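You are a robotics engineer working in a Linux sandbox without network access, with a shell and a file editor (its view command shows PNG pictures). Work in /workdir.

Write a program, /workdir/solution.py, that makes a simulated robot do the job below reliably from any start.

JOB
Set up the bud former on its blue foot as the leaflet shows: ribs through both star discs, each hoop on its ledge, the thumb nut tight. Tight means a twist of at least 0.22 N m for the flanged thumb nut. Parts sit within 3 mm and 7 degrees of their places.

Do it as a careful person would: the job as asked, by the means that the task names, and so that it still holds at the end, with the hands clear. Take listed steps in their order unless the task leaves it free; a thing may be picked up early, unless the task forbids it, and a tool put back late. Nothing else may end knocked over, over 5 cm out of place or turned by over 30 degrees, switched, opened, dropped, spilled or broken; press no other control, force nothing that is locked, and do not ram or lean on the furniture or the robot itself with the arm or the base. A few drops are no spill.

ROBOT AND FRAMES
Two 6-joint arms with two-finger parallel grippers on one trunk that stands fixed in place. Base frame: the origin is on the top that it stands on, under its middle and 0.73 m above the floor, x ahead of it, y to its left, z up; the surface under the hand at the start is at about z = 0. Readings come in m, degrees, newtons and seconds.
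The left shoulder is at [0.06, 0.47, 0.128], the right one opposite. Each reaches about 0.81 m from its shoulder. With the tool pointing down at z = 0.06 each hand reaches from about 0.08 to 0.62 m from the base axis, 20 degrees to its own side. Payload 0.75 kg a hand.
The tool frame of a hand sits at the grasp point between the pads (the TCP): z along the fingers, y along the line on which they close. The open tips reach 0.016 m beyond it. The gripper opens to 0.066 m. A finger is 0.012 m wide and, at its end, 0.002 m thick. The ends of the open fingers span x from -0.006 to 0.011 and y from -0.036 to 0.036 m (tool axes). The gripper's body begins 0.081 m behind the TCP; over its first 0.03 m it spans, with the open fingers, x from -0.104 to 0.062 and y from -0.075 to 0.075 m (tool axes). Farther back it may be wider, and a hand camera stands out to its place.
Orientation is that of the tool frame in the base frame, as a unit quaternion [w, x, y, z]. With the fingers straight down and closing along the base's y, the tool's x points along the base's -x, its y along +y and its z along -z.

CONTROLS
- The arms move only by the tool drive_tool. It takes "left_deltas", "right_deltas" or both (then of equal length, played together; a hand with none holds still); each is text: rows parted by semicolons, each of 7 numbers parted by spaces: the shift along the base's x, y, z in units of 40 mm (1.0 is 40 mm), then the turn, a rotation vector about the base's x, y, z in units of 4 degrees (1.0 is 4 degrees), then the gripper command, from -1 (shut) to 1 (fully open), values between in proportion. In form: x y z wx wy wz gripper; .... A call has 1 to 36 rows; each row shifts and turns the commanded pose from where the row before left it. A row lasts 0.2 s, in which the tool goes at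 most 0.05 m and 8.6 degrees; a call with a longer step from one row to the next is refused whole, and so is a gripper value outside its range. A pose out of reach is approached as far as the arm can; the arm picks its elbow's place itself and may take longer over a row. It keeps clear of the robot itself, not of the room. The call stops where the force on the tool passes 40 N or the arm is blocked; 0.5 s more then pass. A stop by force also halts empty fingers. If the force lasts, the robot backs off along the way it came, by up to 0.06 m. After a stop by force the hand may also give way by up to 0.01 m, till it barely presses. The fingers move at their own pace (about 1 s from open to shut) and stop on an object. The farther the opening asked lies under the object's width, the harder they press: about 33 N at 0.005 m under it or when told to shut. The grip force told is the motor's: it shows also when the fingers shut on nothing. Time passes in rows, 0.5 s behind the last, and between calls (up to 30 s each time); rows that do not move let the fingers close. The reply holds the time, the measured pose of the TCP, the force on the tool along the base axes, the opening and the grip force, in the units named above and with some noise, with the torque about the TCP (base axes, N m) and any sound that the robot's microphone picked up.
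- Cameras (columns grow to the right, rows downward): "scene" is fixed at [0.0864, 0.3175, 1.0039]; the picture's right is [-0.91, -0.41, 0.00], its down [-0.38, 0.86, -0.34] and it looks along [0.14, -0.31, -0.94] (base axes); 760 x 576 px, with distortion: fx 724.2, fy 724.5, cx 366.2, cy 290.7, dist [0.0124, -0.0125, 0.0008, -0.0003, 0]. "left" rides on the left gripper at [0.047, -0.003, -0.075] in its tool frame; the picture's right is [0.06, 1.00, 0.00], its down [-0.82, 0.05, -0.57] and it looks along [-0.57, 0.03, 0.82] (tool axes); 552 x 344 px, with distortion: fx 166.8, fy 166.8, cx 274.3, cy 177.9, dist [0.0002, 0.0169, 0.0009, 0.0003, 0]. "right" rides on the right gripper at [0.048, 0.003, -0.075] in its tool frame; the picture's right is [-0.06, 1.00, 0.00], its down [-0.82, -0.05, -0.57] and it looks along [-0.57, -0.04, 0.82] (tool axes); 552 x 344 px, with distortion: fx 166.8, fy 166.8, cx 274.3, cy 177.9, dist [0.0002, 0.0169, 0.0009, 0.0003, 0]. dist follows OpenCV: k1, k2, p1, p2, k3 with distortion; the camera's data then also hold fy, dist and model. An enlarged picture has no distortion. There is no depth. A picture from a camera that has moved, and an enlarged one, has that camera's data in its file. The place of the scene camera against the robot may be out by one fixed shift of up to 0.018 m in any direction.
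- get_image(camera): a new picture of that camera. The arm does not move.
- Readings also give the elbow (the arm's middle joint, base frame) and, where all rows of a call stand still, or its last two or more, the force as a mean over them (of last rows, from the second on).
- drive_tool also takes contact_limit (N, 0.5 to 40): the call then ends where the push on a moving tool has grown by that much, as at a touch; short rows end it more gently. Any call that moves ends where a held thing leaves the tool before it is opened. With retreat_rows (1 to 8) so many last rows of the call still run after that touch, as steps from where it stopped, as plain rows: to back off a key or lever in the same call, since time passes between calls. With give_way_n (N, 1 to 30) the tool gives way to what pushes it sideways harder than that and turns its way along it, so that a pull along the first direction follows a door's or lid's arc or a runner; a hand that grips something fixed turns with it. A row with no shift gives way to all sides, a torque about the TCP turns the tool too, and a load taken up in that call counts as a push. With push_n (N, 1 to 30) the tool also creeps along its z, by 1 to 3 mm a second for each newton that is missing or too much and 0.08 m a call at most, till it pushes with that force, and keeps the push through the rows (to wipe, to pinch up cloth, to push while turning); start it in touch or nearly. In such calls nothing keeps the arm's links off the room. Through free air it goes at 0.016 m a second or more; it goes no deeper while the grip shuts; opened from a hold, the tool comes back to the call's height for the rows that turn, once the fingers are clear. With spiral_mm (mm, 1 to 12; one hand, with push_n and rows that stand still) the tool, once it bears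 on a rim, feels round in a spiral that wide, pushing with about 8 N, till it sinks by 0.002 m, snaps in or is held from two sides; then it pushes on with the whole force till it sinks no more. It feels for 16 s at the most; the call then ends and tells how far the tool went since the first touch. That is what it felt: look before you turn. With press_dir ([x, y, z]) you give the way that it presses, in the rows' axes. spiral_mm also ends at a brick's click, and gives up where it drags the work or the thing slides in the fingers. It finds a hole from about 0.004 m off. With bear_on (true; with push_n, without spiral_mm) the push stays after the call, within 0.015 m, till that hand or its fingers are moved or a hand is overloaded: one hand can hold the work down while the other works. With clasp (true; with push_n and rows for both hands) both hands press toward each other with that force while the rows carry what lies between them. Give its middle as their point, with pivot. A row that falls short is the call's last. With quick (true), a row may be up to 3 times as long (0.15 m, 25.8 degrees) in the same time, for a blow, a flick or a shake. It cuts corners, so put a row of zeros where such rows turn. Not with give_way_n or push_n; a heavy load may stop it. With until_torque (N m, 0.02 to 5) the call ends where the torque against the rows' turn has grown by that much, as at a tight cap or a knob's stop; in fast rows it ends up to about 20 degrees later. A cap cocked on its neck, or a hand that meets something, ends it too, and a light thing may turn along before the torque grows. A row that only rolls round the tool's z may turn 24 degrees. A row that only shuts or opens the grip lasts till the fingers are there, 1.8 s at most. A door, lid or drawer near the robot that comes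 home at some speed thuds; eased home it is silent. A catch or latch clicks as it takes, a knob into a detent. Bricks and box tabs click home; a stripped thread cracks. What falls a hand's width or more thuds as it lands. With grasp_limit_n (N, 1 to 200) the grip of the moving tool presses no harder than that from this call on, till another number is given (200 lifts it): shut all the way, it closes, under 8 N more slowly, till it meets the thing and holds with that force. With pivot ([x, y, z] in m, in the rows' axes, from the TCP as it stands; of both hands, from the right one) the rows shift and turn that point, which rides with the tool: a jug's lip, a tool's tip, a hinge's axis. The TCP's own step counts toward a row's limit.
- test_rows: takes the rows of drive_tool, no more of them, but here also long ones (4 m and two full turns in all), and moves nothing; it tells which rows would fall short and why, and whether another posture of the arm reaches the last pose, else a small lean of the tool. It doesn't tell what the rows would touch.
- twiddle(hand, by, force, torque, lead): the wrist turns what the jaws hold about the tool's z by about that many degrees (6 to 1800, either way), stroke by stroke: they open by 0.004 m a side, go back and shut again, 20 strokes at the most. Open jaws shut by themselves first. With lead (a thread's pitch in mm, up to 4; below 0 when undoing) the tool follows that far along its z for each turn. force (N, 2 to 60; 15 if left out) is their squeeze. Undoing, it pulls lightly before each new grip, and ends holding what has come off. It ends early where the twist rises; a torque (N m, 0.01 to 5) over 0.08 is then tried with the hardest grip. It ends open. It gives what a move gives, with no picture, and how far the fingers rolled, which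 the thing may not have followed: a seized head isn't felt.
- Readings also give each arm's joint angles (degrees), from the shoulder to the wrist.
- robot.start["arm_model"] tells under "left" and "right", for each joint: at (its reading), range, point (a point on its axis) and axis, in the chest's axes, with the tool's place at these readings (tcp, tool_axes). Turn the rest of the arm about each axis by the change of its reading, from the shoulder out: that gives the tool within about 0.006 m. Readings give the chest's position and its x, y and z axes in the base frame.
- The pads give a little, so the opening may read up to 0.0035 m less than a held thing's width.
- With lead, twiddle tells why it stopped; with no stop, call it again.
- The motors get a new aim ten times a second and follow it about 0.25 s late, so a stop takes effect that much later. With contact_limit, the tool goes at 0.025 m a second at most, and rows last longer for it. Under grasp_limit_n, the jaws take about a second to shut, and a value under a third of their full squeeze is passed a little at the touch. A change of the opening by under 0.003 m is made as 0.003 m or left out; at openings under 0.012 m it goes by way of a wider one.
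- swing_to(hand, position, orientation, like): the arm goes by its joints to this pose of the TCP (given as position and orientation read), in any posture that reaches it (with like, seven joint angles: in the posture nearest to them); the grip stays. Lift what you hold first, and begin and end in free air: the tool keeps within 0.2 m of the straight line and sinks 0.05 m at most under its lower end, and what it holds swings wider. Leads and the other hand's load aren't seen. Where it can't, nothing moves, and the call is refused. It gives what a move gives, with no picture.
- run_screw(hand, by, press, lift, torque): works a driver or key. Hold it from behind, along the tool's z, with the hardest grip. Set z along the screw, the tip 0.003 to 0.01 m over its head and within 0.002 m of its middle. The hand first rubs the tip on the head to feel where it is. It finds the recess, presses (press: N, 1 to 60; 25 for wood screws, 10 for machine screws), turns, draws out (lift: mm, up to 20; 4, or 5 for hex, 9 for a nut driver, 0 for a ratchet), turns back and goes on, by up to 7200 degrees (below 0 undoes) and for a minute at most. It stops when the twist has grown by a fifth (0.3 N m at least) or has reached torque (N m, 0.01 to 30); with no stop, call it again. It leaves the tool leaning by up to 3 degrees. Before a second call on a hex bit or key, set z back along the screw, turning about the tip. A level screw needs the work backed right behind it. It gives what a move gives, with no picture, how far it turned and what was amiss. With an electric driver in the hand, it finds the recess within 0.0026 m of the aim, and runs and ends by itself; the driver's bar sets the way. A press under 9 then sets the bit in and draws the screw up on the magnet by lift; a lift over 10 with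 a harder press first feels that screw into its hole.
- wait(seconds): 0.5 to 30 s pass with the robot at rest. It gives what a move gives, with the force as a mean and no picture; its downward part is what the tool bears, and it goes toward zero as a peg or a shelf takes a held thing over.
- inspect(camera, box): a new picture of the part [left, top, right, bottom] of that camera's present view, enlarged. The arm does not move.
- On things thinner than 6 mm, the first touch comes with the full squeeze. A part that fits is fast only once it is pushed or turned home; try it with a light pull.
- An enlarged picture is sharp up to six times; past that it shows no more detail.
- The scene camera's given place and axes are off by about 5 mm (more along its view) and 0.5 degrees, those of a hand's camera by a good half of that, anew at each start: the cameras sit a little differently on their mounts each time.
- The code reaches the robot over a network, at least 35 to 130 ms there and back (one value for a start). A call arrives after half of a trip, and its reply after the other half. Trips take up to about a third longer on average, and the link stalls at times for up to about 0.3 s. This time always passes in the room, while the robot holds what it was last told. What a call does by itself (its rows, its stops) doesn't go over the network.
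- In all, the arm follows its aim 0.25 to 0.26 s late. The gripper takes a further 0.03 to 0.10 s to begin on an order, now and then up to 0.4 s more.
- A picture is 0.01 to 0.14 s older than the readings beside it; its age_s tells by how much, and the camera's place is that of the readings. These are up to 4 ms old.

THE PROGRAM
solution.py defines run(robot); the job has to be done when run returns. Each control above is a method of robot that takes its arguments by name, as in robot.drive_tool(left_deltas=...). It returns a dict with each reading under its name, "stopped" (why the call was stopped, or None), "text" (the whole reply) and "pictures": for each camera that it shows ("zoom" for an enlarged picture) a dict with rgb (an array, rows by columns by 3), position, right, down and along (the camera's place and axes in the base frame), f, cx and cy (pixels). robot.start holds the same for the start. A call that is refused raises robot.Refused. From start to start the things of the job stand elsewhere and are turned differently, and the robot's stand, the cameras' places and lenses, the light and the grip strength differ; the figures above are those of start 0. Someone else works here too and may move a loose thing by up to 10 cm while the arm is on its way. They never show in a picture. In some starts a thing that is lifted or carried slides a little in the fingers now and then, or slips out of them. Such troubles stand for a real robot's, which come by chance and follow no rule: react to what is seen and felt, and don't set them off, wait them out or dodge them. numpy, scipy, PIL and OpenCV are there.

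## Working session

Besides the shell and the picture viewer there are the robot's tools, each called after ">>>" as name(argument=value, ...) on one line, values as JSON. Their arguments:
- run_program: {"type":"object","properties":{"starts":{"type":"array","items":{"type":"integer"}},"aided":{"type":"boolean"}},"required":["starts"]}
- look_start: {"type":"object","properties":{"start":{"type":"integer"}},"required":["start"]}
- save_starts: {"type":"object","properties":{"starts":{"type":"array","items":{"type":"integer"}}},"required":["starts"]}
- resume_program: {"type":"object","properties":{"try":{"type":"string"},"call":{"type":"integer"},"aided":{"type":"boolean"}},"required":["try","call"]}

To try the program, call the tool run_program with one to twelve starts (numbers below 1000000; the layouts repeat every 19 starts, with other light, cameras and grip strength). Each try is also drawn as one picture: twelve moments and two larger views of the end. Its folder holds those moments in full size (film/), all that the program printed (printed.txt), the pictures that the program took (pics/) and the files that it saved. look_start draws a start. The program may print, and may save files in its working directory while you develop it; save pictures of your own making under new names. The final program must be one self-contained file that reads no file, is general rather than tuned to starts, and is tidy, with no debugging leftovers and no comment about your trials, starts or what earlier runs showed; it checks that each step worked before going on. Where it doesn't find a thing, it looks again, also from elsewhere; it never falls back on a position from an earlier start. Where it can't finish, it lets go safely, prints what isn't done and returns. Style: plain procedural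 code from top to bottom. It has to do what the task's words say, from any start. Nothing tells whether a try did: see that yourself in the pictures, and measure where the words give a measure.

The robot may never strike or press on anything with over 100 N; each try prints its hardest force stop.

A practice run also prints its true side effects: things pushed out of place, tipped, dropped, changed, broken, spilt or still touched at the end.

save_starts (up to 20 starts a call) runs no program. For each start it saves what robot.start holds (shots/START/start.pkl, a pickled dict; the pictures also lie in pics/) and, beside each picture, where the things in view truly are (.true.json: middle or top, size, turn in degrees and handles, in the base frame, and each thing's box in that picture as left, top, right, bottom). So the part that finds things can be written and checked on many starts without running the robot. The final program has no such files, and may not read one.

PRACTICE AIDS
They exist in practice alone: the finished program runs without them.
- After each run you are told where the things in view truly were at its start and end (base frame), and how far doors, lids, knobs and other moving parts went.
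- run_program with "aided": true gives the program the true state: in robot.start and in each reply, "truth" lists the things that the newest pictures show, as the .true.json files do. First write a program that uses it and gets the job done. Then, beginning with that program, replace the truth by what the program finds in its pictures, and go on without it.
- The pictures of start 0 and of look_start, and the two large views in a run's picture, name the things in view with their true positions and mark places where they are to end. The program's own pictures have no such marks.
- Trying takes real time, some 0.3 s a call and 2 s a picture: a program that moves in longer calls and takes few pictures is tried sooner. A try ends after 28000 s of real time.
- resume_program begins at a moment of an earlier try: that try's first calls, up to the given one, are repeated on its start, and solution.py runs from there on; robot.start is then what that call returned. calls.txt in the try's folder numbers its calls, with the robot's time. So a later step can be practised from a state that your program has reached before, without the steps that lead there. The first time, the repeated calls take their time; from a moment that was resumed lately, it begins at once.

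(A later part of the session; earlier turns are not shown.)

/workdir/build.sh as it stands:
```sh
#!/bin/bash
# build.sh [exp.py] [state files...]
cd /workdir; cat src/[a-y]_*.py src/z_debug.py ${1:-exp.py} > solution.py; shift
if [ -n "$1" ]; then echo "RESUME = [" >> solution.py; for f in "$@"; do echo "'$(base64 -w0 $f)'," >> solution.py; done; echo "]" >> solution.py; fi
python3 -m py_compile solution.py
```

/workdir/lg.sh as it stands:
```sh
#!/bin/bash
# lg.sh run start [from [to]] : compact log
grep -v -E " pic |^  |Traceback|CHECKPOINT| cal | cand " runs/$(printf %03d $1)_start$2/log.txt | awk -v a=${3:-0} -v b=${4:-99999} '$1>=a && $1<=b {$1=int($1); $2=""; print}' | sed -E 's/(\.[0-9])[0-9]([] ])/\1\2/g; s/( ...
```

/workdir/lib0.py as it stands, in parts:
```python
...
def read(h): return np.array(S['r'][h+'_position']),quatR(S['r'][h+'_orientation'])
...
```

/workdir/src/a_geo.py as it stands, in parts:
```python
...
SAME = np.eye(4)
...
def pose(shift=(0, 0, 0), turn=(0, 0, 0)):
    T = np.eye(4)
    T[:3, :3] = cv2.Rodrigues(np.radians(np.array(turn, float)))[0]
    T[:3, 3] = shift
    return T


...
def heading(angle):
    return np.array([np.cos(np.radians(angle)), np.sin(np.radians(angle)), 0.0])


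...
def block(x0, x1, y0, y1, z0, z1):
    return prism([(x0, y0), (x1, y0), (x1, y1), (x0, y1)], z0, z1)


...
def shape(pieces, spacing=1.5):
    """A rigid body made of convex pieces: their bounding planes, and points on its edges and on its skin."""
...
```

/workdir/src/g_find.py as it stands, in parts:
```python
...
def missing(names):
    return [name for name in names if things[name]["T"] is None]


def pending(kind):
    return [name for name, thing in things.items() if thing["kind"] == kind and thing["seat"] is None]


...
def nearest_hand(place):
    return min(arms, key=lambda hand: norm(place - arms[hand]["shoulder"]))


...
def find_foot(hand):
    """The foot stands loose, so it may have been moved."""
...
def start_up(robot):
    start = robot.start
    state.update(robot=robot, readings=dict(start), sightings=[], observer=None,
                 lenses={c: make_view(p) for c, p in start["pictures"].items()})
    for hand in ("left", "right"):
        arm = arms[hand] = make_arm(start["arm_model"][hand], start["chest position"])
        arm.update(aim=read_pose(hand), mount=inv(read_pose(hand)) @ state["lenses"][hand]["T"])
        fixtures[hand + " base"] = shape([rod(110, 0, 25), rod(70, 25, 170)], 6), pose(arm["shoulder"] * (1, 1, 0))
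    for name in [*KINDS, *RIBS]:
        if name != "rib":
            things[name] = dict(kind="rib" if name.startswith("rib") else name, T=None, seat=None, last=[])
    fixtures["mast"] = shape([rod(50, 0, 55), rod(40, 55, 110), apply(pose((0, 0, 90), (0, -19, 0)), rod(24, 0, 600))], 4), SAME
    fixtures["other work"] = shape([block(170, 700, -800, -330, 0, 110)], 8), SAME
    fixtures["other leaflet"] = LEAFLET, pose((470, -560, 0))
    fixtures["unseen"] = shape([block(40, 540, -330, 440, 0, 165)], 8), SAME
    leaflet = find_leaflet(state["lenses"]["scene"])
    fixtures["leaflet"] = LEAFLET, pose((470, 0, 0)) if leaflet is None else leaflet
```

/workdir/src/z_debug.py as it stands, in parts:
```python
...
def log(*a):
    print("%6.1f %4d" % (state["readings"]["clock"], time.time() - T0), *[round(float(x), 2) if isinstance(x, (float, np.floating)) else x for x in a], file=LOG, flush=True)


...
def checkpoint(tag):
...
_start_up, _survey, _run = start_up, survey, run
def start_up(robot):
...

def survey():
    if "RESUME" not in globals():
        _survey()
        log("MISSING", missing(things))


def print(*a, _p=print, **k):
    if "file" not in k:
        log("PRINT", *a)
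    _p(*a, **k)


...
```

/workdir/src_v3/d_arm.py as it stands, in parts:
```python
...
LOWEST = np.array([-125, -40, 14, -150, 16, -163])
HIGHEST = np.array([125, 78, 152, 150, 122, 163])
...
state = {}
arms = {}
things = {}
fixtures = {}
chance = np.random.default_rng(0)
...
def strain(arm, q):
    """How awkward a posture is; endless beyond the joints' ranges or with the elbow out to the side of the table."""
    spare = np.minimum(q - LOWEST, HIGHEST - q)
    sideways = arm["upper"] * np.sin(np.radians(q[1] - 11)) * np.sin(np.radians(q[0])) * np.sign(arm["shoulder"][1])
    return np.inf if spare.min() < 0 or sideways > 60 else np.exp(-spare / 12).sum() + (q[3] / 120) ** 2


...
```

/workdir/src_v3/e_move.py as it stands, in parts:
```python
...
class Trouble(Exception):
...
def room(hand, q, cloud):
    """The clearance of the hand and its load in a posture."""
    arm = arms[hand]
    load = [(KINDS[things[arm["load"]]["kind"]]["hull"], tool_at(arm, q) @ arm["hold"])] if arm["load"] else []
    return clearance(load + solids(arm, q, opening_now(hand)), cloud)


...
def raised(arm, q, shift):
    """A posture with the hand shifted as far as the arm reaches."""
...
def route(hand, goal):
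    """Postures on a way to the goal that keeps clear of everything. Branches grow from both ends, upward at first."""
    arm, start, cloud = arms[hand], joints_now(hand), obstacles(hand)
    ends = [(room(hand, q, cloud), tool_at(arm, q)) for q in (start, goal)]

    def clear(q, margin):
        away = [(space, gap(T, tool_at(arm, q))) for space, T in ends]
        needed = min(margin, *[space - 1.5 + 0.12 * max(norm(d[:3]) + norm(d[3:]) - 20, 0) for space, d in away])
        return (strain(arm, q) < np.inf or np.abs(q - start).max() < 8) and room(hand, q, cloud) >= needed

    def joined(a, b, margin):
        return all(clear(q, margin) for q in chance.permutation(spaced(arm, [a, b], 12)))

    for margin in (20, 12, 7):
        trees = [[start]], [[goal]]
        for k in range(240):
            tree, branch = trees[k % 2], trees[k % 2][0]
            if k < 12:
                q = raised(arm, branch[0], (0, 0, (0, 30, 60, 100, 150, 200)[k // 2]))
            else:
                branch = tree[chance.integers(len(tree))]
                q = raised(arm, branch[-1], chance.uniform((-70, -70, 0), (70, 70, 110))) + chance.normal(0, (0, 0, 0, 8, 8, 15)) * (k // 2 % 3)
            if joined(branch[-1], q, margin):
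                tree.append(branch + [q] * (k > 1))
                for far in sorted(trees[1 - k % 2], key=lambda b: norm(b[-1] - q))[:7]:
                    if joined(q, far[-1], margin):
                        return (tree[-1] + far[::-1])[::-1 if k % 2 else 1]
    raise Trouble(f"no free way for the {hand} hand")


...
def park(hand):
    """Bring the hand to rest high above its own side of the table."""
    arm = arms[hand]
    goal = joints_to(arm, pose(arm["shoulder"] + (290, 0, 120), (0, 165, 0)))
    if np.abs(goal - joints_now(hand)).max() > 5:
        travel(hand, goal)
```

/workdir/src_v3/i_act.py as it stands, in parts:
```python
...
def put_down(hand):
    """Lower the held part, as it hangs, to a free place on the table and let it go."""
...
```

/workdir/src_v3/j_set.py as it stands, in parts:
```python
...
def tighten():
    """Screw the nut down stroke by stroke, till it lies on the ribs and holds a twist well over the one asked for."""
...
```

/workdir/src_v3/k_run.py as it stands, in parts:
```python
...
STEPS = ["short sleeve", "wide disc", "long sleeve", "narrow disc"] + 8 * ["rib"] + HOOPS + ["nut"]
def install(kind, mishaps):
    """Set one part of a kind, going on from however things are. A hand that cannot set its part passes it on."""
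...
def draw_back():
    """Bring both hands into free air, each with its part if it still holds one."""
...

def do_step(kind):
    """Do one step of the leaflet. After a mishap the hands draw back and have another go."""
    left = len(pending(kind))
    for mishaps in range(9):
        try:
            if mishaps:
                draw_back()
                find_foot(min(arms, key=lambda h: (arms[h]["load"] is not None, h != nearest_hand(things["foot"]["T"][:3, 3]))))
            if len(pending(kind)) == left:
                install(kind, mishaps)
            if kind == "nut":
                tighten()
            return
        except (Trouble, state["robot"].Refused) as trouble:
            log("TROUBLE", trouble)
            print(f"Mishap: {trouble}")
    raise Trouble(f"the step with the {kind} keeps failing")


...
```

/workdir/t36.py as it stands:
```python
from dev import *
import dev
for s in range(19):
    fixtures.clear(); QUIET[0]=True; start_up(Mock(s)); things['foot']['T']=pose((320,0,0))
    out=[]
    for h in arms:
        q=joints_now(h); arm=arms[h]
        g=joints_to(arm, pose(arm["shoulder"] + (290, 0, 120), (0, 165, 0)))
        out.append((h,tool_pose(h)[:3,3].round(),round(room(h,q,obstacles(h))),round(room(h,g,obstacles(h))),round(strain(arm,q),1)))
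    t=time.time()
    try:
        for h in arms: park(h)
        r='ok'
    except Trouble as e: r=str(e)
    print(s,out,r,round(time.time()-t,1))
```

```bash
cd /workdir && python3 - <<'E'
def sub(f,a,b):
    s=open(f).read(); assert s.count(a)==1,(f,a,s.count(a)); open(f,'w').write(s.replace(a,b))
sub('src/e_move.py','''        return (strain(arm, q) < np.inf or np.abs(q - start).max() < 8) and room(hand, q, cloud) >= needed
''','''        return (strain(arm, np.clip(q, LOWEST, HIGHEST)) < np.inf or np.abs(q - start).max() < 8) and room(hand, q, cloud) >= needed
''')
sub('src/e_move.py','''                q = raised(arm, branch[-1], chance.uniform((-70, -70, 0), (70, 70, 110))) + chance.normal(0, (0, 0, 0, 8, 8, 15)) * (k // 2 % 3)
''','''                twisted = branch[-1] + chance.normal(0, (0, 0, 0, 8, 8, 15)) * (k // 2 % 3)
                q = raised(arm, twisted, chance.uniform((-70, -70, 0), (70, 70, 110)))
''')
sub('src/g_find.py','''def survey():
    """Calibrate both hands on the foot, and find all the parts."""
    things["foot"]["T"], views = pose((320, 0, 0)), []
''','''def survey(mishaps):
    """Calibrate both hands on the foot, and find all the parts."""
    things["foot"]["T"], state["sightings"], views = pose((320, 40 * (mishaps % 3 - 2 * (mishaps % 2)), 0)), [], []
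    fixtures["unseen"] = shape([block(40, 540, -330, 440, 0, 165)], 8), SAME
''')
sub('src/g_find.py','''    fixtures["unseen"] = shape([block(40, 540, -330, 440, 0, 165)], 8), SAME
    leaflet =''','''    leaflet =''')
sub('src/g_find.py','pose((320, 40 * (mishaps % 3 - 2 * (mishaps % 2)), 0))','pose((320, 0, 0) + 50 * bool(mishaps) * heading(120 * mishaps))')
sub('src/g_find.py','readings=dict(start), sightings=[], observer=None','readings=dict(start), observer=None')
s=open('src/k_run.py').read()
a=s.index('def do_step')
s=s[:a]+'''def do_step(kind, left, mishaps):
    """Do one step of the leaflet, with so many parts of its kind left. After a mishap the hands draw back first."""
    if mishaps:
        draw_back()
        find_foot(min(arms, key=lambda h: (arms[h]["load"] is not None, h != nearest_hand(things["foot"]["T"][:3, 3]))))
    if len(pending(kind)) == left:
        install(kind, mishaps)
    if kind == "nut":
        tighten()


def stand_down(mishaps):
    """Put down whatever is still held and bring both hands clear."""
    draw_back()
    for hand in sorted(arms, reverse=mishaps % 2):
        if arms[hand]["load"]:
            put_down(hand)
        park(hand)


def persist(action, *details):
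    """Go on trying an action, which is told the number of mishaps so far. Returns whether it worked in the end."""
    for mishaps in range(9):
        try:
            action(*details, mishaps)
            return True
        except (Trouble, state["robot"].Refused) as trouble:
            print(f"Mishap: {trouble}")
    return False


def run(robot):
    start_up(robot)
    steps = list(STEPS)
    if persist(survey):
        while steps and persist(do_step, steps[0], len(pending(steps[0]))):
            steps.pop(0)
            checkpoint(steps[:1])
    if not persist(stand_down):
        steps.append("bringing the hands clear")
    print("Not done: " + ", ".join(steps) if steps else "The bud former is set up and its nut is tight.")
'''
open('src/k_run.py','w').write(s)
sub('src/z_debug.py','''def survey():
    if "RESUME" not in globals():
        _survey()
        log("MISSING", missing(things))
''','''def survey(mishaps):
    if "RESUME" not in globals():
        _survey(mishaps)
        log("MISSING", missing(things))
        checkpoint("survey")
''')
E
sed -i 's/things\[.foot.\]\[.T.\]=pose((320,0,0))/things["foot"]["T"]=pose((320,0,0)); fixtures["unseen"] = shape([block(40, 540, -330, 440, 0, 165)], 8), SAME/' t36.py; python3 t36.py | awk '{print $1,$(NF-1),$NF}' | tr '\n' ';'; cat dry.py; sed -i 's/del fixtures\[.unseen.\]/fixtures.pop("unseen",0)/' t17.py t35.py t33.py t34.py
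```

```text
0 ok 0.1;1 ok 0.1;2 ok 0.1;3 ok 0.1;4 ok 0.1;5 ok 0.1;6 ok 0.1;7 ok 0.1;8 ok 0.1;9 ok 0.1;10 ok 0.1;11 ok 0.1;12 ok 0.1;13 ok 0.1;14 ok 0.1;15 ok 0.1;16 ok 0.1;17 ok 0.1;18 ok 0.1;# dry.py statefile : run solution.py's run() on a kinematic mock from a checkpoint, pictures faked
import sys,os,base64,pickle,zlib,numpy as np
st=os.path.abspath(sys.argv[1]); os.makedirs('/tmp/dry',exist_ok=True); src=open('/workdir/solution.py').read(); os.chdir('/tmp/dry')
for f in os.listdir('.'): os.remove(f)
g={}; exec(compile(src,'solution.py','exec'),g); g['RESUME']=[base64.b64encode(open(st,'rb').read())]
from scipy.spatial.transform import Rotation
class M:
    Refused=RuntimeError
    def __init__(s): s.r=dict(pickle.loads(zlib.decompress(open(st,'rb').read()))['state']['readings']); s.r['stopped']=None; s.r['text']=''; s.start=dict(s.r)
    def drive_tool(s,**k):
        for h in('left','right'):
            for row in k[h+'_deltas'].split(';') if h+'_deltas' in k else ():
                v=np.array(row.split(),float); assert np.linalg.norm(v[:3])*40<=50 and np.linalg.norm(v[3:6])*4<=8.6,row
                s.r[h+'_grip_width']=max((v[6]+1)*0.033,g.get('WIDTH',0)/1000); s.r['clock']+=0.2
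            if h+'_deltas' in k:
                a=g['arms'][h]; q=g['joints_for'](a,a['aim']); q=q-g['lag'](q-g['lag'](q,0),0); T=g['links'](a,q)[1]; q=Rotation.from_matrix(T[:3,:3]).as_quat(); s.r[h+'_orientation']=[q[3],*q[:3]]; s.r[h+'_position']=T[:3,3]/1000
        s.r['clock']+=0.6
        return dict(s.r)
    def twiddle(s,**k): return dict(s.r,text='it stopped as the twist rose')
    def wait(s,**k): return dict(s.r)
    def inspect(s,camera,box):
        T=g['read_pose'](camera)@g['arms'][camera]['mount'] if camera!='scene' else g['state']['lenses']['scene']['T']
        return dict(pictures=dict(zoom=dict(rgb=np.zeros((34,55,3),np.uint8),position=T[:3,3]/1000,right=T[:3,0],down=T[:3,1],along=T[:3,2],f=17,cx=27,cy=17)))
g['match']=lambda view,parts,poses,*a,**k:(poses[0 if sys._getframe(2).f_code.co_name in('tighten',) or sys._getframe(3).f_code.co_name=='confirm' else len(poses)//2],0.9,np.eye(6))
g['fit']=lambda view,parts,T,*a,**k:(T,0.9,np.eye(6))
jf=g['jaws_for']
def jaws_for(w): g['WIDTH']=w; return jf(w)
g['jaws_for']=jaws_for
g['squared']=lambda v,k,T:T
so=g['screw_on']; NN=[0]
def screw_on(h,z):
    so(h,z); NN[0]+=1; return 0.35*(NN[0]>2)
g['screw_on']=screw_on
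g['run'](M())
print(os.popen("grep -E 'PLAN|PLACE|HANDOVER|TROUBLE|PRINT|Trouble|Error|line |END' /tmp/dry/log.txt | cut -c1-150").read())
```

```bash
cd /workdir && ./build.sh && python3 dry.py runs/018_start9/state_72.pkl | tail -12
```

```text
 910.7   54 PLACE rib 1 left drop 0 44.71
 961.1   66 PLAN large hoop right 2.02 width 4 lean 15.0 [-2.5  72.48 11.11]
 983.5   66 PLACE large hoop right drop 8 157.21
1015.9   76 PLAN middle hoop right 2.96 width 4 lean 24.0 [-2.5  61.18 10.51]
1033.3   77 PLACE middle hoop right drop 8 157.21
1060.3   96 PLAN small hoop right 3.71 width 4 lean 15.0 [-2.5  43.48 11.11]
1077.1   97 PLACE small hoop right drop 16 157.21
1097.5   98 PLAN nut right 2.39 width 29 lean 10.0 [ 0.7   0.19 23.28]
1114.7   98 PLACE nut right drop 0 29.71
1276.5   99 PRINT The bud former is set up and its nut is tight.
1276.5   99 END
```

>>> run_program(starts=[0,2,8,9,12,13])

```text
start 0: the program ran to its end; ended at 1530 s after 618 calls; force stops 0; side effects: none; picture: runs/027_start0/film.png
truly, at the start (base frame, m): plywood rib middle [0.228, 0.115, 0.082], turned -93.0 degrees; plywood rib middle [0.264, 0.113, 0.082], turned -93.0 degrees; plywood rib middle [0.3, 0.112, 0.082], turned -93.0 degrees; plywood rib middle [0.336, 0.11, 0.082], turned -93.0 degrees; plywood rib middle [0.372, 0.108, 0.082], turned -93.0 degrees; plywood rib middle [0.408, 0.107, 0.082], turned -93.0 degrees; plywood rib middle [0.444, 0.105, 0.082], turned -93.0 degrees; plywood rib middle [0.48, 0.103, 0.082], turned -93.0 degrees; short sleeve middle [0.127, 0.013, 0.018], turned 45.0 degrees; wide star disc middle [0.259, 0.253, 0.028], turned -162.0 degrees; long sleeve middle [0.144, 0.294, 0.026], turned -108.0 degrees; narrow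 star disc middle [0.454, 0.316, 0.028], turned -162.0 degrees; large former hoop middle [0.192, -0.232, 0.03], turned 176.0 degrees; middle former hoop middle [0.35, -0.244, 0.03], turned 176.0 degrees; small former hoop middle [0.192, -0.232, 0.03], turned 176.0 degrees; flanged thumb nut middle [0.458, 0.016, 0.01], turned 96.0 degrees
truly, at the end (base frame, m): plywood rib middle [0.228, 0.115, 0.082], turned -93.0 degrees; plywood rib middle [0.264, 0.114, 0.082], turned -93.0 degrees; plywood rib middle [0.3, 0.112, 0.082], turned -93.0 degrees; plywood rib middle [0.332, 0.111, 0.082], turned -93.0 degrees; plywood rib middle [0.375, 0.103, 0.082], turned -93.0 degrees; plywood rib middle [0.408, 0.107, 0.082], turned -93.0 degrees; plywood rib middle [0.366, -0.031, 0.086], turned -1.0 degrees; plywood rib middle [0.28, 0.038, 0.016], turned -69.0 degrees; wide star disc middle [0.32, -0.03, 0.056], turned 0.0 degrees; long sleeve middle [0.32, -0.03, 0.086], turned -40.0 degrees; narrow star disc middle [0.32, -0.03, 0.116], turned 180.0 degrees; large former hoop middle [0.192, -0.232, 0.03], turned 176.0 degrees; middle former hoop middle [0.35, -0.244, 0.03], turned 176.0 degrees; small former hoop middle [0.192, -0.232, 0.03], turned 176.0 degrees; flanged thumb nut middle [0.458, 0.016, 0.01], turned 96.0 degrees; peg board middle [0.359, 0.285, 0.017], turned -72.0 degrees
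Mishap: the rib does not go into the wide disc
Mishap: no hand can set the rib
Mishap: the rib 8 is not in its place
Mishap: the rib 8 is not where it was
Mishap: the rib 8 is not where it was
Mishap: the rib 8 is not where it was
tilt_of(best[1][2]), best[1][2][:3, 3])
    ~~~^^^^^^^^^^^^^^^^^^^^^^^^^^^^^^^^^^^^^^^^^^^^^^^^^^^^^^^^^^^^^^^^^^^^^^^^^^^^^^^^^^^^^^^^^^^^^^^^^^^^^^^^^^^^^^
  File "solution.py", line 1931, in log
    raise RuntimeError("limit")
RuntimeError: limit

start 2: the program ran to its end; ended at 1849 s after 802 calls; force stops 0; side effects: none; picture: runs/027_start2/film.png
truly, at the start (base frame, m): plywood rib middle [0.129, 0.134, 0.082], turned -92.0 degrees; plywood rib middle [0.165, 0.133, 0.082], turned -92.0 degrees; plywood rib middle [0.201, 0.132, 0.082], turned -92.0 degrees; plywood rib middle [0.237, 0.131, 0.082], turned -92.0 degrees; plywood rib middle [0.273, 0.13, 0.082], turned -92.0 degrees; plywood rib middle [0.309, 0.129, 0.082], turned -92.0 degrees; plywood rib middle [0.345, 0.128, 0.082], turned -92.0 degrees; plywood rib middle [0.381, 0.127, 0.082], turned -92.0 degrees; short sleeve middle [0.233, 0.332, 0.018], turned -118.0 degrees; wide star disc middle [0.278, 0.245, 0.028], turned -179.0 degrees; long sleeve middle [0.453, 0.047, 0.026], turned 33.0 degrees; narrow star disc middle [0.483, 0.25, 0.028], turned -179.0 degrees; large former hoop middle [0.284, -0.223, 0.03], turned 176.0 degrees; middle former hoop middle [0.441, -0.233, 0.03], turned 176.0 degrees; small former hoop middle [0.284, -0.223, 0.03], turned 176.0 degrees; flanged thumb nut middle [0.454, -0.048, 0.01], turned -89.0 degrees
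truly, at the end (base frame, m): plywood rib middle [0.274, -0.027, 0.086], turned 178.0 degrees; plywood rib middle [0.289, 0.005, 0.086], turned 133.0 degrees; plywood rib middle [0.286, -0.06, 0.086], turned -137.0 degrees; plywood rib middle [0.322, 0.017, 0.086], turned 88.0 degrees; plywood rib middle [0.318, -0.075, 0.086], turned -92.0 degrees; plywood rib middle [0.354, 0.002, 0.086], turned 43.0 degrees; plywood rib middle [0.351, -0.063, 0.086], turned -46.0 degrees; plywood rib middle [0.366, -0.032, 0.086], turned -2.0 degrees; wide star disc middle [0.32, -0.029, 0.056], turned -2.0 degrees; long sleeve middle [0.32, -0.029, 0.086], turned 43.0 degrees; narrow star disc middle [0.32, -0.029, 0.116], turned 174.0 degrees; large former hoop middle [0.32, -0.029, 0.074], turned -27.0 degrees; middle former hoop middle [0.32, -0.03, 0.108], turned -48.0 degrees; small former hoop middle [0.32, -0.029, 0.138], turned 27.0 degrees; flanged thumb nut middle [0.32, -0.029, 0.166], turned -170.0 degrees; pink petal middle [0.382, -0.495, 0.057], turned 0.0 degrees
Mishap: the small hoop is not where it was
Mishap: the right hand was stopped: stopped in row 29 (right hand): the held thing left the tool; the commanded pose is now the measured one
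The bud former is set up and its nut is tight.

start 8: the program ran to its end; ended at 1288 s after 551 calls; force stops 1, the hardest at 40 N; side effects: none; picture: runs/027_start8/film.png
truly, at the start (base frame, m): plywood rib middle [0.159, 0.105, 0.082], turned -90.0 degrees; plywood rib middle [0.195, 0.105, 0.082], turned -90.0 degrees; plywood rib middle [0.231, 0.106, 0.082], turned -90.0 degrees; plywood rib middle [0.267, 0.106, 0.082], turned -90.0 degrees; plywood rib middle [0.303, 0.106, 0.082], turned -90.0 degrees; plywood rib middle [0.339, 0.106, 0.082], turned -90.0 degrees; plywood rib middle [0.375, 0.106, 0.082], turned -90.0 degrees; plywood rib middle [0.411, 0.106, 0.082], turned -90.0 degrees; short sleeve middle [0.149, 0.255, 0.018], turned 105.0 degrees; wide star disc middle [0.238, 0.252, 0.028], turned 177.0 degrees; long sleeve middle [0.321, 0.324, 0.026], turned 136.0 degrees; narrow star disc middle [0.443, 0.243, 0.028], turned 177.0 degrees; large former hoop middle [0.239, -0.212, 0.03], turned 171.0 degrees; middle former hoop middle [0.395, -0.236, 0.03], turned 171.0 degrees; small former hoop middle [0.239, -0.212, 0.03], turned 171.0 degrees; flanged thumb nut middle [0.101, -0.003, 0.01], turned -76.0 degrees
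truly, at the end (base frame, m): plywood rib middle [0.159, 0.105, 0.082], turned -90.0 degrees; plywood rib middle [0.195, 0.106, 0.082], turned -90.0 degrees; plywood rib middle [0.231, 0.106, 0.082], turned -90.0 degrees; plywood rib middle [0.267, 0.106, 0.082], turned -90.0 degrees; plywood rib middle [0.303, 0.106, 0.082], turned -90.0 degrees; plywood rib middle [0.151, -0.103, 0.019], turned 55.0 degrees; plywood rib middle [0.375, 0.107, 0.082], turned -90.0 degrees; plywood rib middle [0.086, -0.158, 0.003], turned 167.0 degrees; short sleeve middle [0.32, -0.032, 0.034], turned 69.0 degrees; wide star disc middle [0.32, -0.031, 0.056], turned -6.0 degrees; long sleeve middle [0.32, -0.031, 0.086], turned -6.0 degrees; narrow star disc middle [0.32, -0.031, 0.116], turned 174.0 degrees; large former hoop middle [0.239, -0.212, 0.03], turned 171.0 degrees; middle former hoop middle [0.395, -0.236, 0.03], turned 171.0 degrees; small former hoop middle [0.239, -0.212, 0.03], turned 171.0 degrees; flanged thumb nut middle [0.101, -0.003, 0.01], turned -76.0 degrees
Mishap: the rib does not go into the wide disc
Mishap: the rib 8 is not where it was
Mishap: the right hand was stopped: stopped in row 18 (right hand): the force on the tool passed its limit at 40 N (the readings are from after the stop) (hand on the other arm); the commanded pose is now the measured one
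Mishap: no hand can set the rib
Mishap: the rib does not go into its socket
Mishap: the fingers missed the rib 6
tilt_of(best[1][2]), best[1][2][:3, 3])
    ~~~^^^^^^^^^^^^^^^^^^^^^^^^^^^^^^^^^^^^^^^^^^^^^^^^^^^^^^^^^^^^^^^^^^^^^^^^^^^^^^^^^^^^^^^^^^^^^^^^^^^^^^^^^^^^^^
  File "solution.py", line 1931, in log
    raise RuntimeError("limit")
RuntimeError: limit

start 9: the program ran to its end; ended at 2495 s after 1048 calls; force stops 0; side effects: none; picture: runs/027_start9/film.png
truly, at the start (base frame, m): plywood rib middle [0.164, 0.12, 0.082], turned -95.0 degrees; plywood rib middle [0.199, 0.117, 0.082], turned -95.0 degrees; plywood rib middle [0.235, 0.114, 0.082], turned -95.0 degrees; plywood rib middle [0.271, 0.111, 0.082], turned -95.0 degrees; plywood rib middle [0.307, 0.107, 0.082], turned -95.0 degrees; plywood rib middle [0.343, 0.104, 0.082], turned -95.0 degrees; plywood rib middle [0.379, 0.101, 0.082], turned -95.0 degrees; plywood rib middle [0.415, 0.098, 0.082], turned -95.0 degrees; short sleeve middle [0.476, 0.32, 0.018], turned -88.0 degrees; wide star disc middle [0.271, 0.234, 0.028], turned -176.0 degrees; long sleeve middle [0.24, 0.331, 0.026], turned 54.0 degrees; narrow star disc middle [0.475, 0.247, 0.028], turned -176.0 degrees; large former hoop middle [0.196, -0.208, 0.03], turned 171.0 degrees; middle former hoop middle [0.352, -0.233, 0.03], turned 171.0 degrees; small former hoop middle [0.196, -0.208, 0.03], turned 171.0 degrees; flanged thumb nut middle [0.508, -0.112, 0.01], turned -137.0 degrees
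truly, at the end (base frame, m): plywood rib middle [0.337, 0.002, 0.086], turned 135.0 degrees; plywood rib middle [0.339, -0.063, 0.086], turned -134.0 degrees; plywood rib middle [0.369, 0.015, 0.086], turned 90.0 degrees; plywood rib middle [0.402, 0.003, 0.086], turned 45.0 degrees; plywood rib middle [0.324, -0.031, 0.086], turned -179.0 degrees; plywood rib middle [0.371, -0.076, 0.086], turned -89.0 degrees; plywood rib middle [0.411, -0.067, 0.086], turned -45.0 degrees; plywood rib middle [0.416, -0.029, 0.086], turned 1.0 degrees; short sleeve middle [0.37, -0.03, 0.034], turned 16.0 degrees; wide star disc middle [0.37, -0.03, 0.056], turned 1.0 degrees; long sleeve middle [0.37, -0.03, 0.086], turned -151.0 degrees; narrow star disc middle [0.37, -0.03, 0.116], turned -177.0 degrees; large former hoop middle [0.38, -0.033, 0.089], turned 22.0 degrees; middle former hoop middle [0.352, -0.233, 0.03], turned 171.0 degrees; small former hoop middle [0.196, -0.208, 0.03], turned 171.0 degrees; flanged thumb nut middle [0.508, -0.112, 0.01], turned -137.0 degrees
Mishap: the large hoop is not in its place
Mishap: the large hoop is nowhere to be seen
Mishap: the large hoop is nowhere to be seen
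Mishap: the large hoop is nowhere to be seen
Mishap: the large hoop is nowhere to be seen
Mishap: the large hoop is nowhere to be seen
Mishap: the large hoop is nowhere to be seen
Mishap: the large hoop is nowhere to be seen
Mishap: the large hoop is nowhere to be seen
Not done: large hoop, middle hoop, small hoop, nut

start 12: the program ran to its end; ended at 1331 s after 624 calls; force stops 0; side effects: none; picture: runs/027_start12/film.png
truly, at the start (base frame, m): plywood rib middle [0.176, 0.2, 0.082], turned -90.0 degrees; plywood rib middle [0.212, 0.2, 0.082], turned -90.0 degrees; plywood rib middle [0.248, 0.2, 0.082], turned -90.0 degrees; plywood rib middle [0.284, 0.201, 0.082], turned -90.0 degrees; plywood rib middle [0.32, 0.201, 0.082], turned -90.0 degrees; plywood rib middle [0.356, 0.201, 0.082], turned -90.0 degrees; plywood rib middle [0.392, 0.201, 0.082], turned -90.0 degrees; plywood rib middle [0.428, 0.201, 0.082], turned -90.0 degrees; short sleeve middle [0.35, 0.413, 0.018], turned 90.0 degrees; wide star disc middle [0.237, 0.325, 0.028], turned -176.0 degrees; long sleeve middle [0.434, 0.44, 0.026], turned 100.0 degrees; narrow star disc middle [0.441, 0.341, 0.028], turned -176.0 degrees; large former hoop middle [0.207, -0.141, 0.03], turned -177.0 degrees; middle former hoop middle [0.365, -0.133, 0.03], turned -177.0 degrees; small former hoop middle [0.207, -0.141, 0.03], turned -177.0 degrees; flanged thumb nut middle [0.074, 0.298, 0.01], turned 180.0 degrees
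truly, at the end (base frame, m): plywood rib middle [0.176, 0.199, 0.082], turned -89.0 degrees; plywood rib middle [0.212, 0.199, 0.082], turned -89.0 degrees; plywood rib middle [0.353, 0.039, 0.086], turned -43.0 degrees; plywood rib middle [0.288, 0.102, 0.086], turned 137.0 degrees; plywood rib middle [0.321, 0.025, 0.086], turned -88.0 degrees; plywood rib middle [0.275, 0.07, 0.086], turned -178.0 degrees; plywood rib middle [0.353, 0.104, 0.086], turned 47.0 degrees; plywood rib middle [0.367, 0.071, 0.086], turned 2.0 degrees; short sleeve middle [0.321, 0.07, 0.034], turned -163.0 degrees; wide star disc middle [0.321, 0.071, 0.056], turned 0.0 degrees; long sleeve middle [0.321, 0.07, 0.086], turned 115.0 degrees; narrow star disc middle [0.32, 0.07, 0.116], turned -179.0 degrees; large former hoop middle [0.207, -0.141, 0.03], turned -177.0 degrees; middle former hoop middle [0.365, -0.133, 0.03], turned -177.0 degrees; small former hoop middle [0.207, -0.141, 0.03], turned -177.0 degrees; flanged thumb nut middle [0.074, 0.298, 0.01], turned 180.0 degrees
Mishap: the left hand was stopped: stopped in row 1 (left hand): the held thing left the tool; the commanded pose is now the measured one
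Mishap: the fingers missed the narrow disc
Mishap: the narrow disc is not where it was
Mishap: the fingers missed the narrow disc
Mishap: the narrow disc is not where it was
Mishap: the rib does not go into its socket
tilt_of(best[1][2]), best[1][2][:3, 3])
    ~~~^^^^^^^^^^^^^^^^^^^^^^^^^^^^^^^^^^^^^^^^^^^^^^^^^^^^^^^^^^^^^^^^^^^^^^^^^^^^^^^^^^^^^^^^^^^^^^^^^^^^^^^^^^^^^^
  File "solution.py", line 1931, in log
    raise RuntimeError("limit")
RuntimeError: limit

start 13: the program ran to its end; ended at 2394 s after 980 calls; force stops 0; side effects: none; picture: runs/027_start13/film.png
truly, at the start (base frame, m): plywood rib middle [0.227, 0.123, 0.082], turned -97.0 degrees; plywood rib middle [0.262, 0.119, 0.082], turned -97.0 degrees; plywood rib middle [0.298, 0.114, 0.082], turned -97.0 degrees; plywood rib middle [0.334, 0.11, 0.082], turned -97.0 degrees; plywood rib middle [0.369, 0.106, 0.082], turned -97.0 degrees; plywood rib middle [0.405, 0.101, 0.082], turned -97.0 degrees; plywood rib middle [0.441, 0.097, 0.082], turned -97.0 degrees; plywood rib middle [0.477, 0.092, 0.082], turned -97.0 degrees; short sleeve middle [0.213, -0.04, 0.018], turned -112.0 degrees; wide star disc middle [0.216, 0.303, 0.028], turned 164.0 degrees; long sleeve middle [0.146, 0.034, 0.026], turned 133.0 degrees; narrow star disc middle [0.414, 0.247, 0.028], turned 164.0 degrees; large former hoop middle [0.201, -0.225, 0.03], turned -175.0 degrees; middle former hoop middle [0.358, -0.211, 0.03], turned -175.0 degrees; small former hoop middle [0.201, -0.225, 0.03], turned -175.0 degrees; flanged thumb nut middle [0.147, 0.148, 0.01], turned -179.0 degrees
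truly, at the end (base frame, m): plywood rib middle [0.267, -0.031, 0.086], turned -180.0 degrees; plywood rib middle [0.288, -0.063, 0.086], turned -134.0 degrees; plywood rib middle [0.287, 0.002, 0.086], turned 136.0 degrees; plywood rib middle [0.319, 0.017, 0.086], turned 91.0 degrees; plywood rib middle [0.321, -0.076, 0.086], turned -89.0 degrees; plywood rib middle [0.357, 0.011, 0.086], turned 45.0 degrees; plywood rib middle [0.353, -0.062, 0.086], turned -44.0 degrees; plywood rib middle [0.451, -0.059, 0.003], turned 115.0 degrees; short sleeve middle [0.32, -0.03, 0.034], turned -134.0 degrees; wide star disc middle [0.32, -0.03, 0.056], turned 1.0 degrees; long sleeve middle [0.32, -0.03, 0.086], turned 88.0 degrees; narrow star disc middle [0.32, -0.03, 0.116], turned -178.0 degrees; large former hoop middle [0.327, -0.049, 0.078], turned -143.0 degrees; middle former hoop middle [0.358, -0.211, 0.03], turned -175.0 degrees; small former hoop middle [0.208, -0.156, 0.008], turned 162.0 degrees; flanged thumb nut middle [0.147, 0.148, 0.01], turned -179.0 degrees
Mishap: no free way for the left hand
Mishap: the large hoop is not where it was
Mishap: the large hoop is not where it was
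Mishap: the large hoop is not in its place
Mishap: the large hoop is nowhere to be seen
Mishap: the large hoop is nowhere to be seen
Mishap: the large hoop is nowhere to be seen
Mishap: the large hoop is nowhere to be seen
Mishap: the large hoop is nowhere to be seen
Not done: large hoop, middle hoop, small hoop, nut
```

View /workdir/runs/027_start2/film.png

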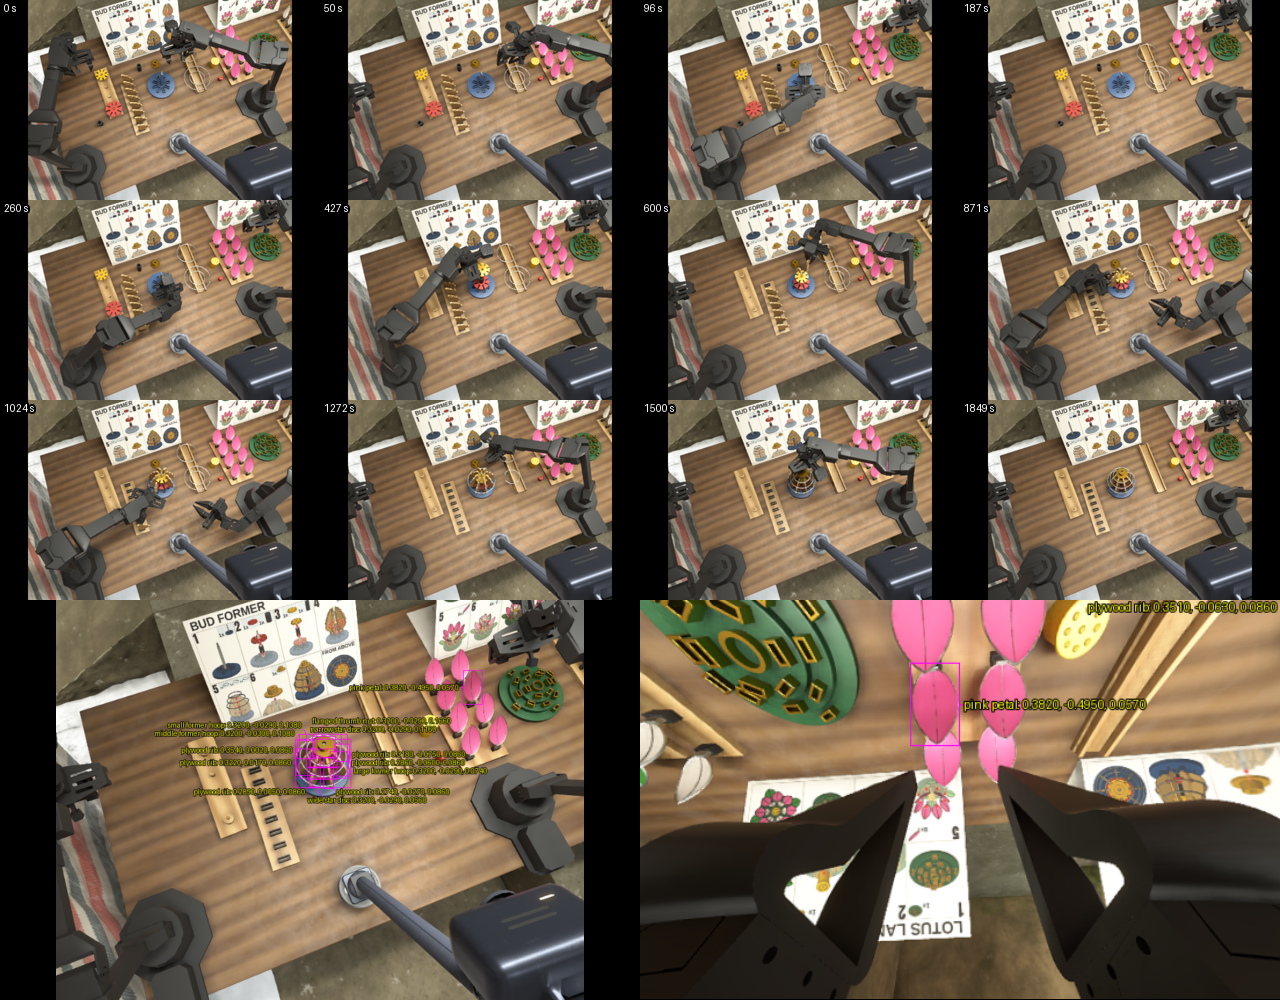

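```bash
cd /workdir
./lg.sh 27 2 | grep -E "PLAN|PLACE|SET|TROUBLE|PRINT|entered|hop|NUT|twists|STOP|HANDOVER|BIG|observer" | cut -c1-130
```

```text
155 PLAN short sleeve left 2.2 width 24 lean 60.0 [-5.6 0. 31.1]
212 PLACE short sleeve left drop 8 0.37
263 SET short sleeve 0.9 [-1.2 -0.1 -0.2 -0.1 -0.1 -0.3]
263 PLAN wide disc left 1.1 width 54.3 lean 30.0 [-0. -43.7 13.1]
287 PLACE wide disc left drop 0 -89.56
325 SET wide disc 0.9 [0.5 0.2 0.4 -0.0 0.2 -0.5]
325 PLAN long sleeve right 0.9 width 24 lean 30.0 [-1.8 0. 49.1]
362 PLACE long sleeve right drop 0 90.16
394 SET long sleeve 0.9 [-0.2 1.2 -0.4 0.6 -0.0 -0.9]
394 PLAN narrow disc left 0.5 width 41.6 lean 20.0 [-0. -30.7 15.6]
420 PLACE narrow disc left drop 0 179.69
444 SET narrow disc 0.9 [0.1 -1.4 -0.8 -0.1 0.0 1.4]
444 PLAN rib 8 left 3.8 width 6 lean 30.0 [26.1 0. 134.1]
462 PLACE rib 8 left drop 0 -0.43
472 observer -154.32
481 BIG MISS [0.0 -3.5 7.8 -0.4 -3.7 -1.6] clock: 481.7 | left_position: [0.3772, -0.0336, 0.1663] | left_orientation: [0.237, -0.
489 BIG MISS [-0.0 -3.1 4.1 -0.2 -1.9 -0.9] clock: 489.3 | left_position: [0.3764, -0.0336, 0.1811] | left_orientation: [0.241, -0
493 BIG MISS [0.2 -3.1 3.9 -0.0 -1.6 -0.9] clock: 493.5 | left_position: [0.3793, -0.0309, 0.1822] | left_orientation: [0.242, -0.
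501 BIG MISS [0.0 -1.3 4.1 -0.1 -1.8 -0.9] clock: 501.3 | left_position: [0.3782, -0.0338, 0.1634] | left_orientation: [0.237, -0.
506 entered wide disc 0.0 0.05
519 BIG MISS [0.0 -1.7 4.1 -0.2 -1.8 -0.8] clock: 519.4 | left_position: [0.3784, -0.0336, 0.1661] | left_orientation: [0.222, -0.
531 BIG MISS [-0.0 -0.8 2.5 -0.1 -0.9 -0.4] clock: 531.5 | left_position: [0.377, -0.0341, 0.165] | left_orientation: [0.221, -0.0
536 entered wide disc 1.5 6.73
543 entered narrow disc 0.1 6.84
549 hop 0 0.0 0.0 [0.3 0.5 0.6]
558 SET rib 8 0.7 [0.3 1.0 0.1 0.2 -0.0 -0.8]
558 PLAN rib 7 right 1.8 width 6 lean 30.0 [56.8 -0. 76.1]
593 PLACE rib 7 right drop 0 -44.54
600 observer -49.31
617 entered wide disc 0.0 5.98
624 entered narrow disc 0.0 5.33
630 hop 0 0.0 0.0 [0.8 1.0 2.9]
639 SET rib 7 0.9 [0.6 0.1 0.1 0.0 -0.3 0.3]
639 PLAN rib 6 left 2.4 width 6 lean 30.0 [56.8 -0. 76.1]
667 PLACE rib 6 left drop 0 45.29
679 observer -78.14
700 entered wide disc 0.0 7.98
707 entered narrow disc 0.0 5.98
713 hop 0 0.0 0.0 [-0.0 -0.4 2.9]
721 SET rib 6 0.9 [0.8 -0.2 0.1 0.2 0.2 -0.0]
721 PLAN rib 5 right 1.5 width 6 lean 30.0 [56.8 -0. 76.1]
748 PLACE rib 5 right drop 0 -89.73
758 observer -121.34
775 entered wide disc 0.0 7.12
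786 entered narrow disc 0.0 6.97
792 hop 0 0.0 0.0 [-0.2 0.8 2.5]
800 SET rib 5 0.9 [1.2 0.5 0.2 0.1 -0.2 -0.2]
800 PLAN rib 4 left 1.2 width 6 lean 30.0 [61.1 0. 73.6]
825 PLACE rib 4 left drop 0 90.54
836 observer -149.25
853 entered wide disc 0.0 6.43
871 entered narrow disc 0.0 6.61
877 hop 0 0.0 0.0 [1.3 -1.7 2.8]
885 SET rib 4 0.9 [0.4 0.1 -0.1 0.4 0.1 0.0]
885 PLAN rib 3 right 1.6 width 6 lean 30.0 [56.8 -0. 76.1]
913 PLACE rib 3 right drop 0 -135.42
920 observer -137.25
936 entered wide disc 0.0 4.67
962 entered narrow disc 0.0 7.58
968 hop 0 0.0 0.0 [1.3 1.5 3.9]
976 SET rib 3 0.9 [-0.0 0.2 0.3 -0.0 0.0 0.4]
976 PLAN rib 2 left 1.4 width 6 lean 30.0 [61.1 0. 73.6]
1008 PLACE rib 2 left drop 0 135.27
1016 observer -163.95
1040 entered wide disc 0.0 7.16
1066 entered narrow disc 0.0 9.15
1072 hop 0 0.0 0.0 [-1.7 3.1 2.9]
1080 SET rib 2 0.8 [-0.0 -0.0 1.1 0.2 -0.5 -0.]
1080 PLAN rib 1 left 0.5 width 6 lean 20.0 [60.0 0. 74.6]
1107 PLACE rib 1 left drop 0 -178.98
1113 observer -130.06
1134 entered wide disc 0.0 10.29
1141 entered narrow disc 0.0 7.93
1147 hop 0 0.0 0.0 [0.7 -0.7 3.2]
1155 SET rib 1 0.9 [0.1 0.3 0.4 0.0 -0.2 -0.1]
1155 PLAN large hoop right 2.2 width 4 lean 15.0 [2.5 72.4 11.1]
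1193 PLACE large hoop right drop 0 113.63
1246 SET large hoop 0.7 [0.6 -0.1 -0.0 -0.8 0.4 -0.1]
1246 PLAN middle hoop right 3.0 width 4 lean 15.0 [2.5 59.4 11.1]
1276 PLACE middle hoop right drop 16 157.94
1305 SET middle hoop 0.8 [0.2 0.3 -0.2 -0.2 -1.2 -0.6]
1305 PLAN small hoop right 3.6 width 4 lean 0.0 [2.5 40.5 11.5]
1320 PRINT Mishap: the small hoop is not where it was
1337 PLAN small hoop right 3.9 width 4 lean 0.0 [2.5 40.5 11.5]
1364 PLACE small hoop right drop 16 157.99
1391 SET small hoop 0.8 [0.3 0.8 -1.2 0.0 0.1 0.1]
1391 PLAN nut right 3.1 width 29 lean 0.0 [2.4 0.6 23.]
1414 PLACE nut right drop 0 150.15
1436 SET nut 0.9 [0.7 0.1 2.4 -0.1 0.3 0.0]
1442 NUT 0.9 [-0.4 -0.1 163.0 -0.3 -0.1 150.4]
1468 NUT 0.8 [-0.1 -0.2 162.8 0.2 0.0 149.3]
1494 NUT 0.9 [-0.2 -0.3 162.4 0.0 0.3 150.3]
1524 NUT 0.9 [-0.2 -0.2 161.6 0.0 0.6 154.7]
1554 NUT 0.8 [-0.4 -0.2 160.3 0.0 0.1 149.5]
1580 NUT 0.8 [-0.4 -0.2 159.5 -0.2 0.3 157.2]
1607 NUT 0.8 [-0.2 -0.2 158.4 -0.4 0.1 150.1]
1648 NUT 0.9 [-0.1 -0.3 157.5 0.0 0.2 151.6]
1692 NUT 0.9 [-0.3 -0.4 156.7 0.4 0.3 149.9]
1736 NUT 0.8 [-0.9 -0.2 157.2 0.1 0.2 163.7]
1750 STOP the right hand was stopped: stopped in row 29 (right hand): the held thing left the tool; the commanded pose is now the 
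1750 PRINT Mishap: the right hand was stopped: stopped in row 29 (right hand): the held thing left the tool; the commanded pose is
1772 NUT 0.9 [-0.3 -0.2 156.5 -0.1 0.9 170.8]
1783 STOP the right hand was stopped: stopped in row 22 (right hand): the torque grew by the amount asked; the commanded pose is n
1788 twists [0. 0. 0.2 0.2 0.3 0.4]
1802 NUT 0.8 [-1.0 0.0 158.6 0.1 0.4 165.7]
1814 STOP the right hand was stopped: stopped in row 11 (right hand): the torque grew by the amount asked; the commanded pose is n
1819 twists [0. 0. 0.3 0.3 0.3 0.4]
1832 NUT 0.9 [-0.4 -0.1 156. 0.1 0.4 158.0]
1848 PRINT The bud former is set up and its nut is tight.
```

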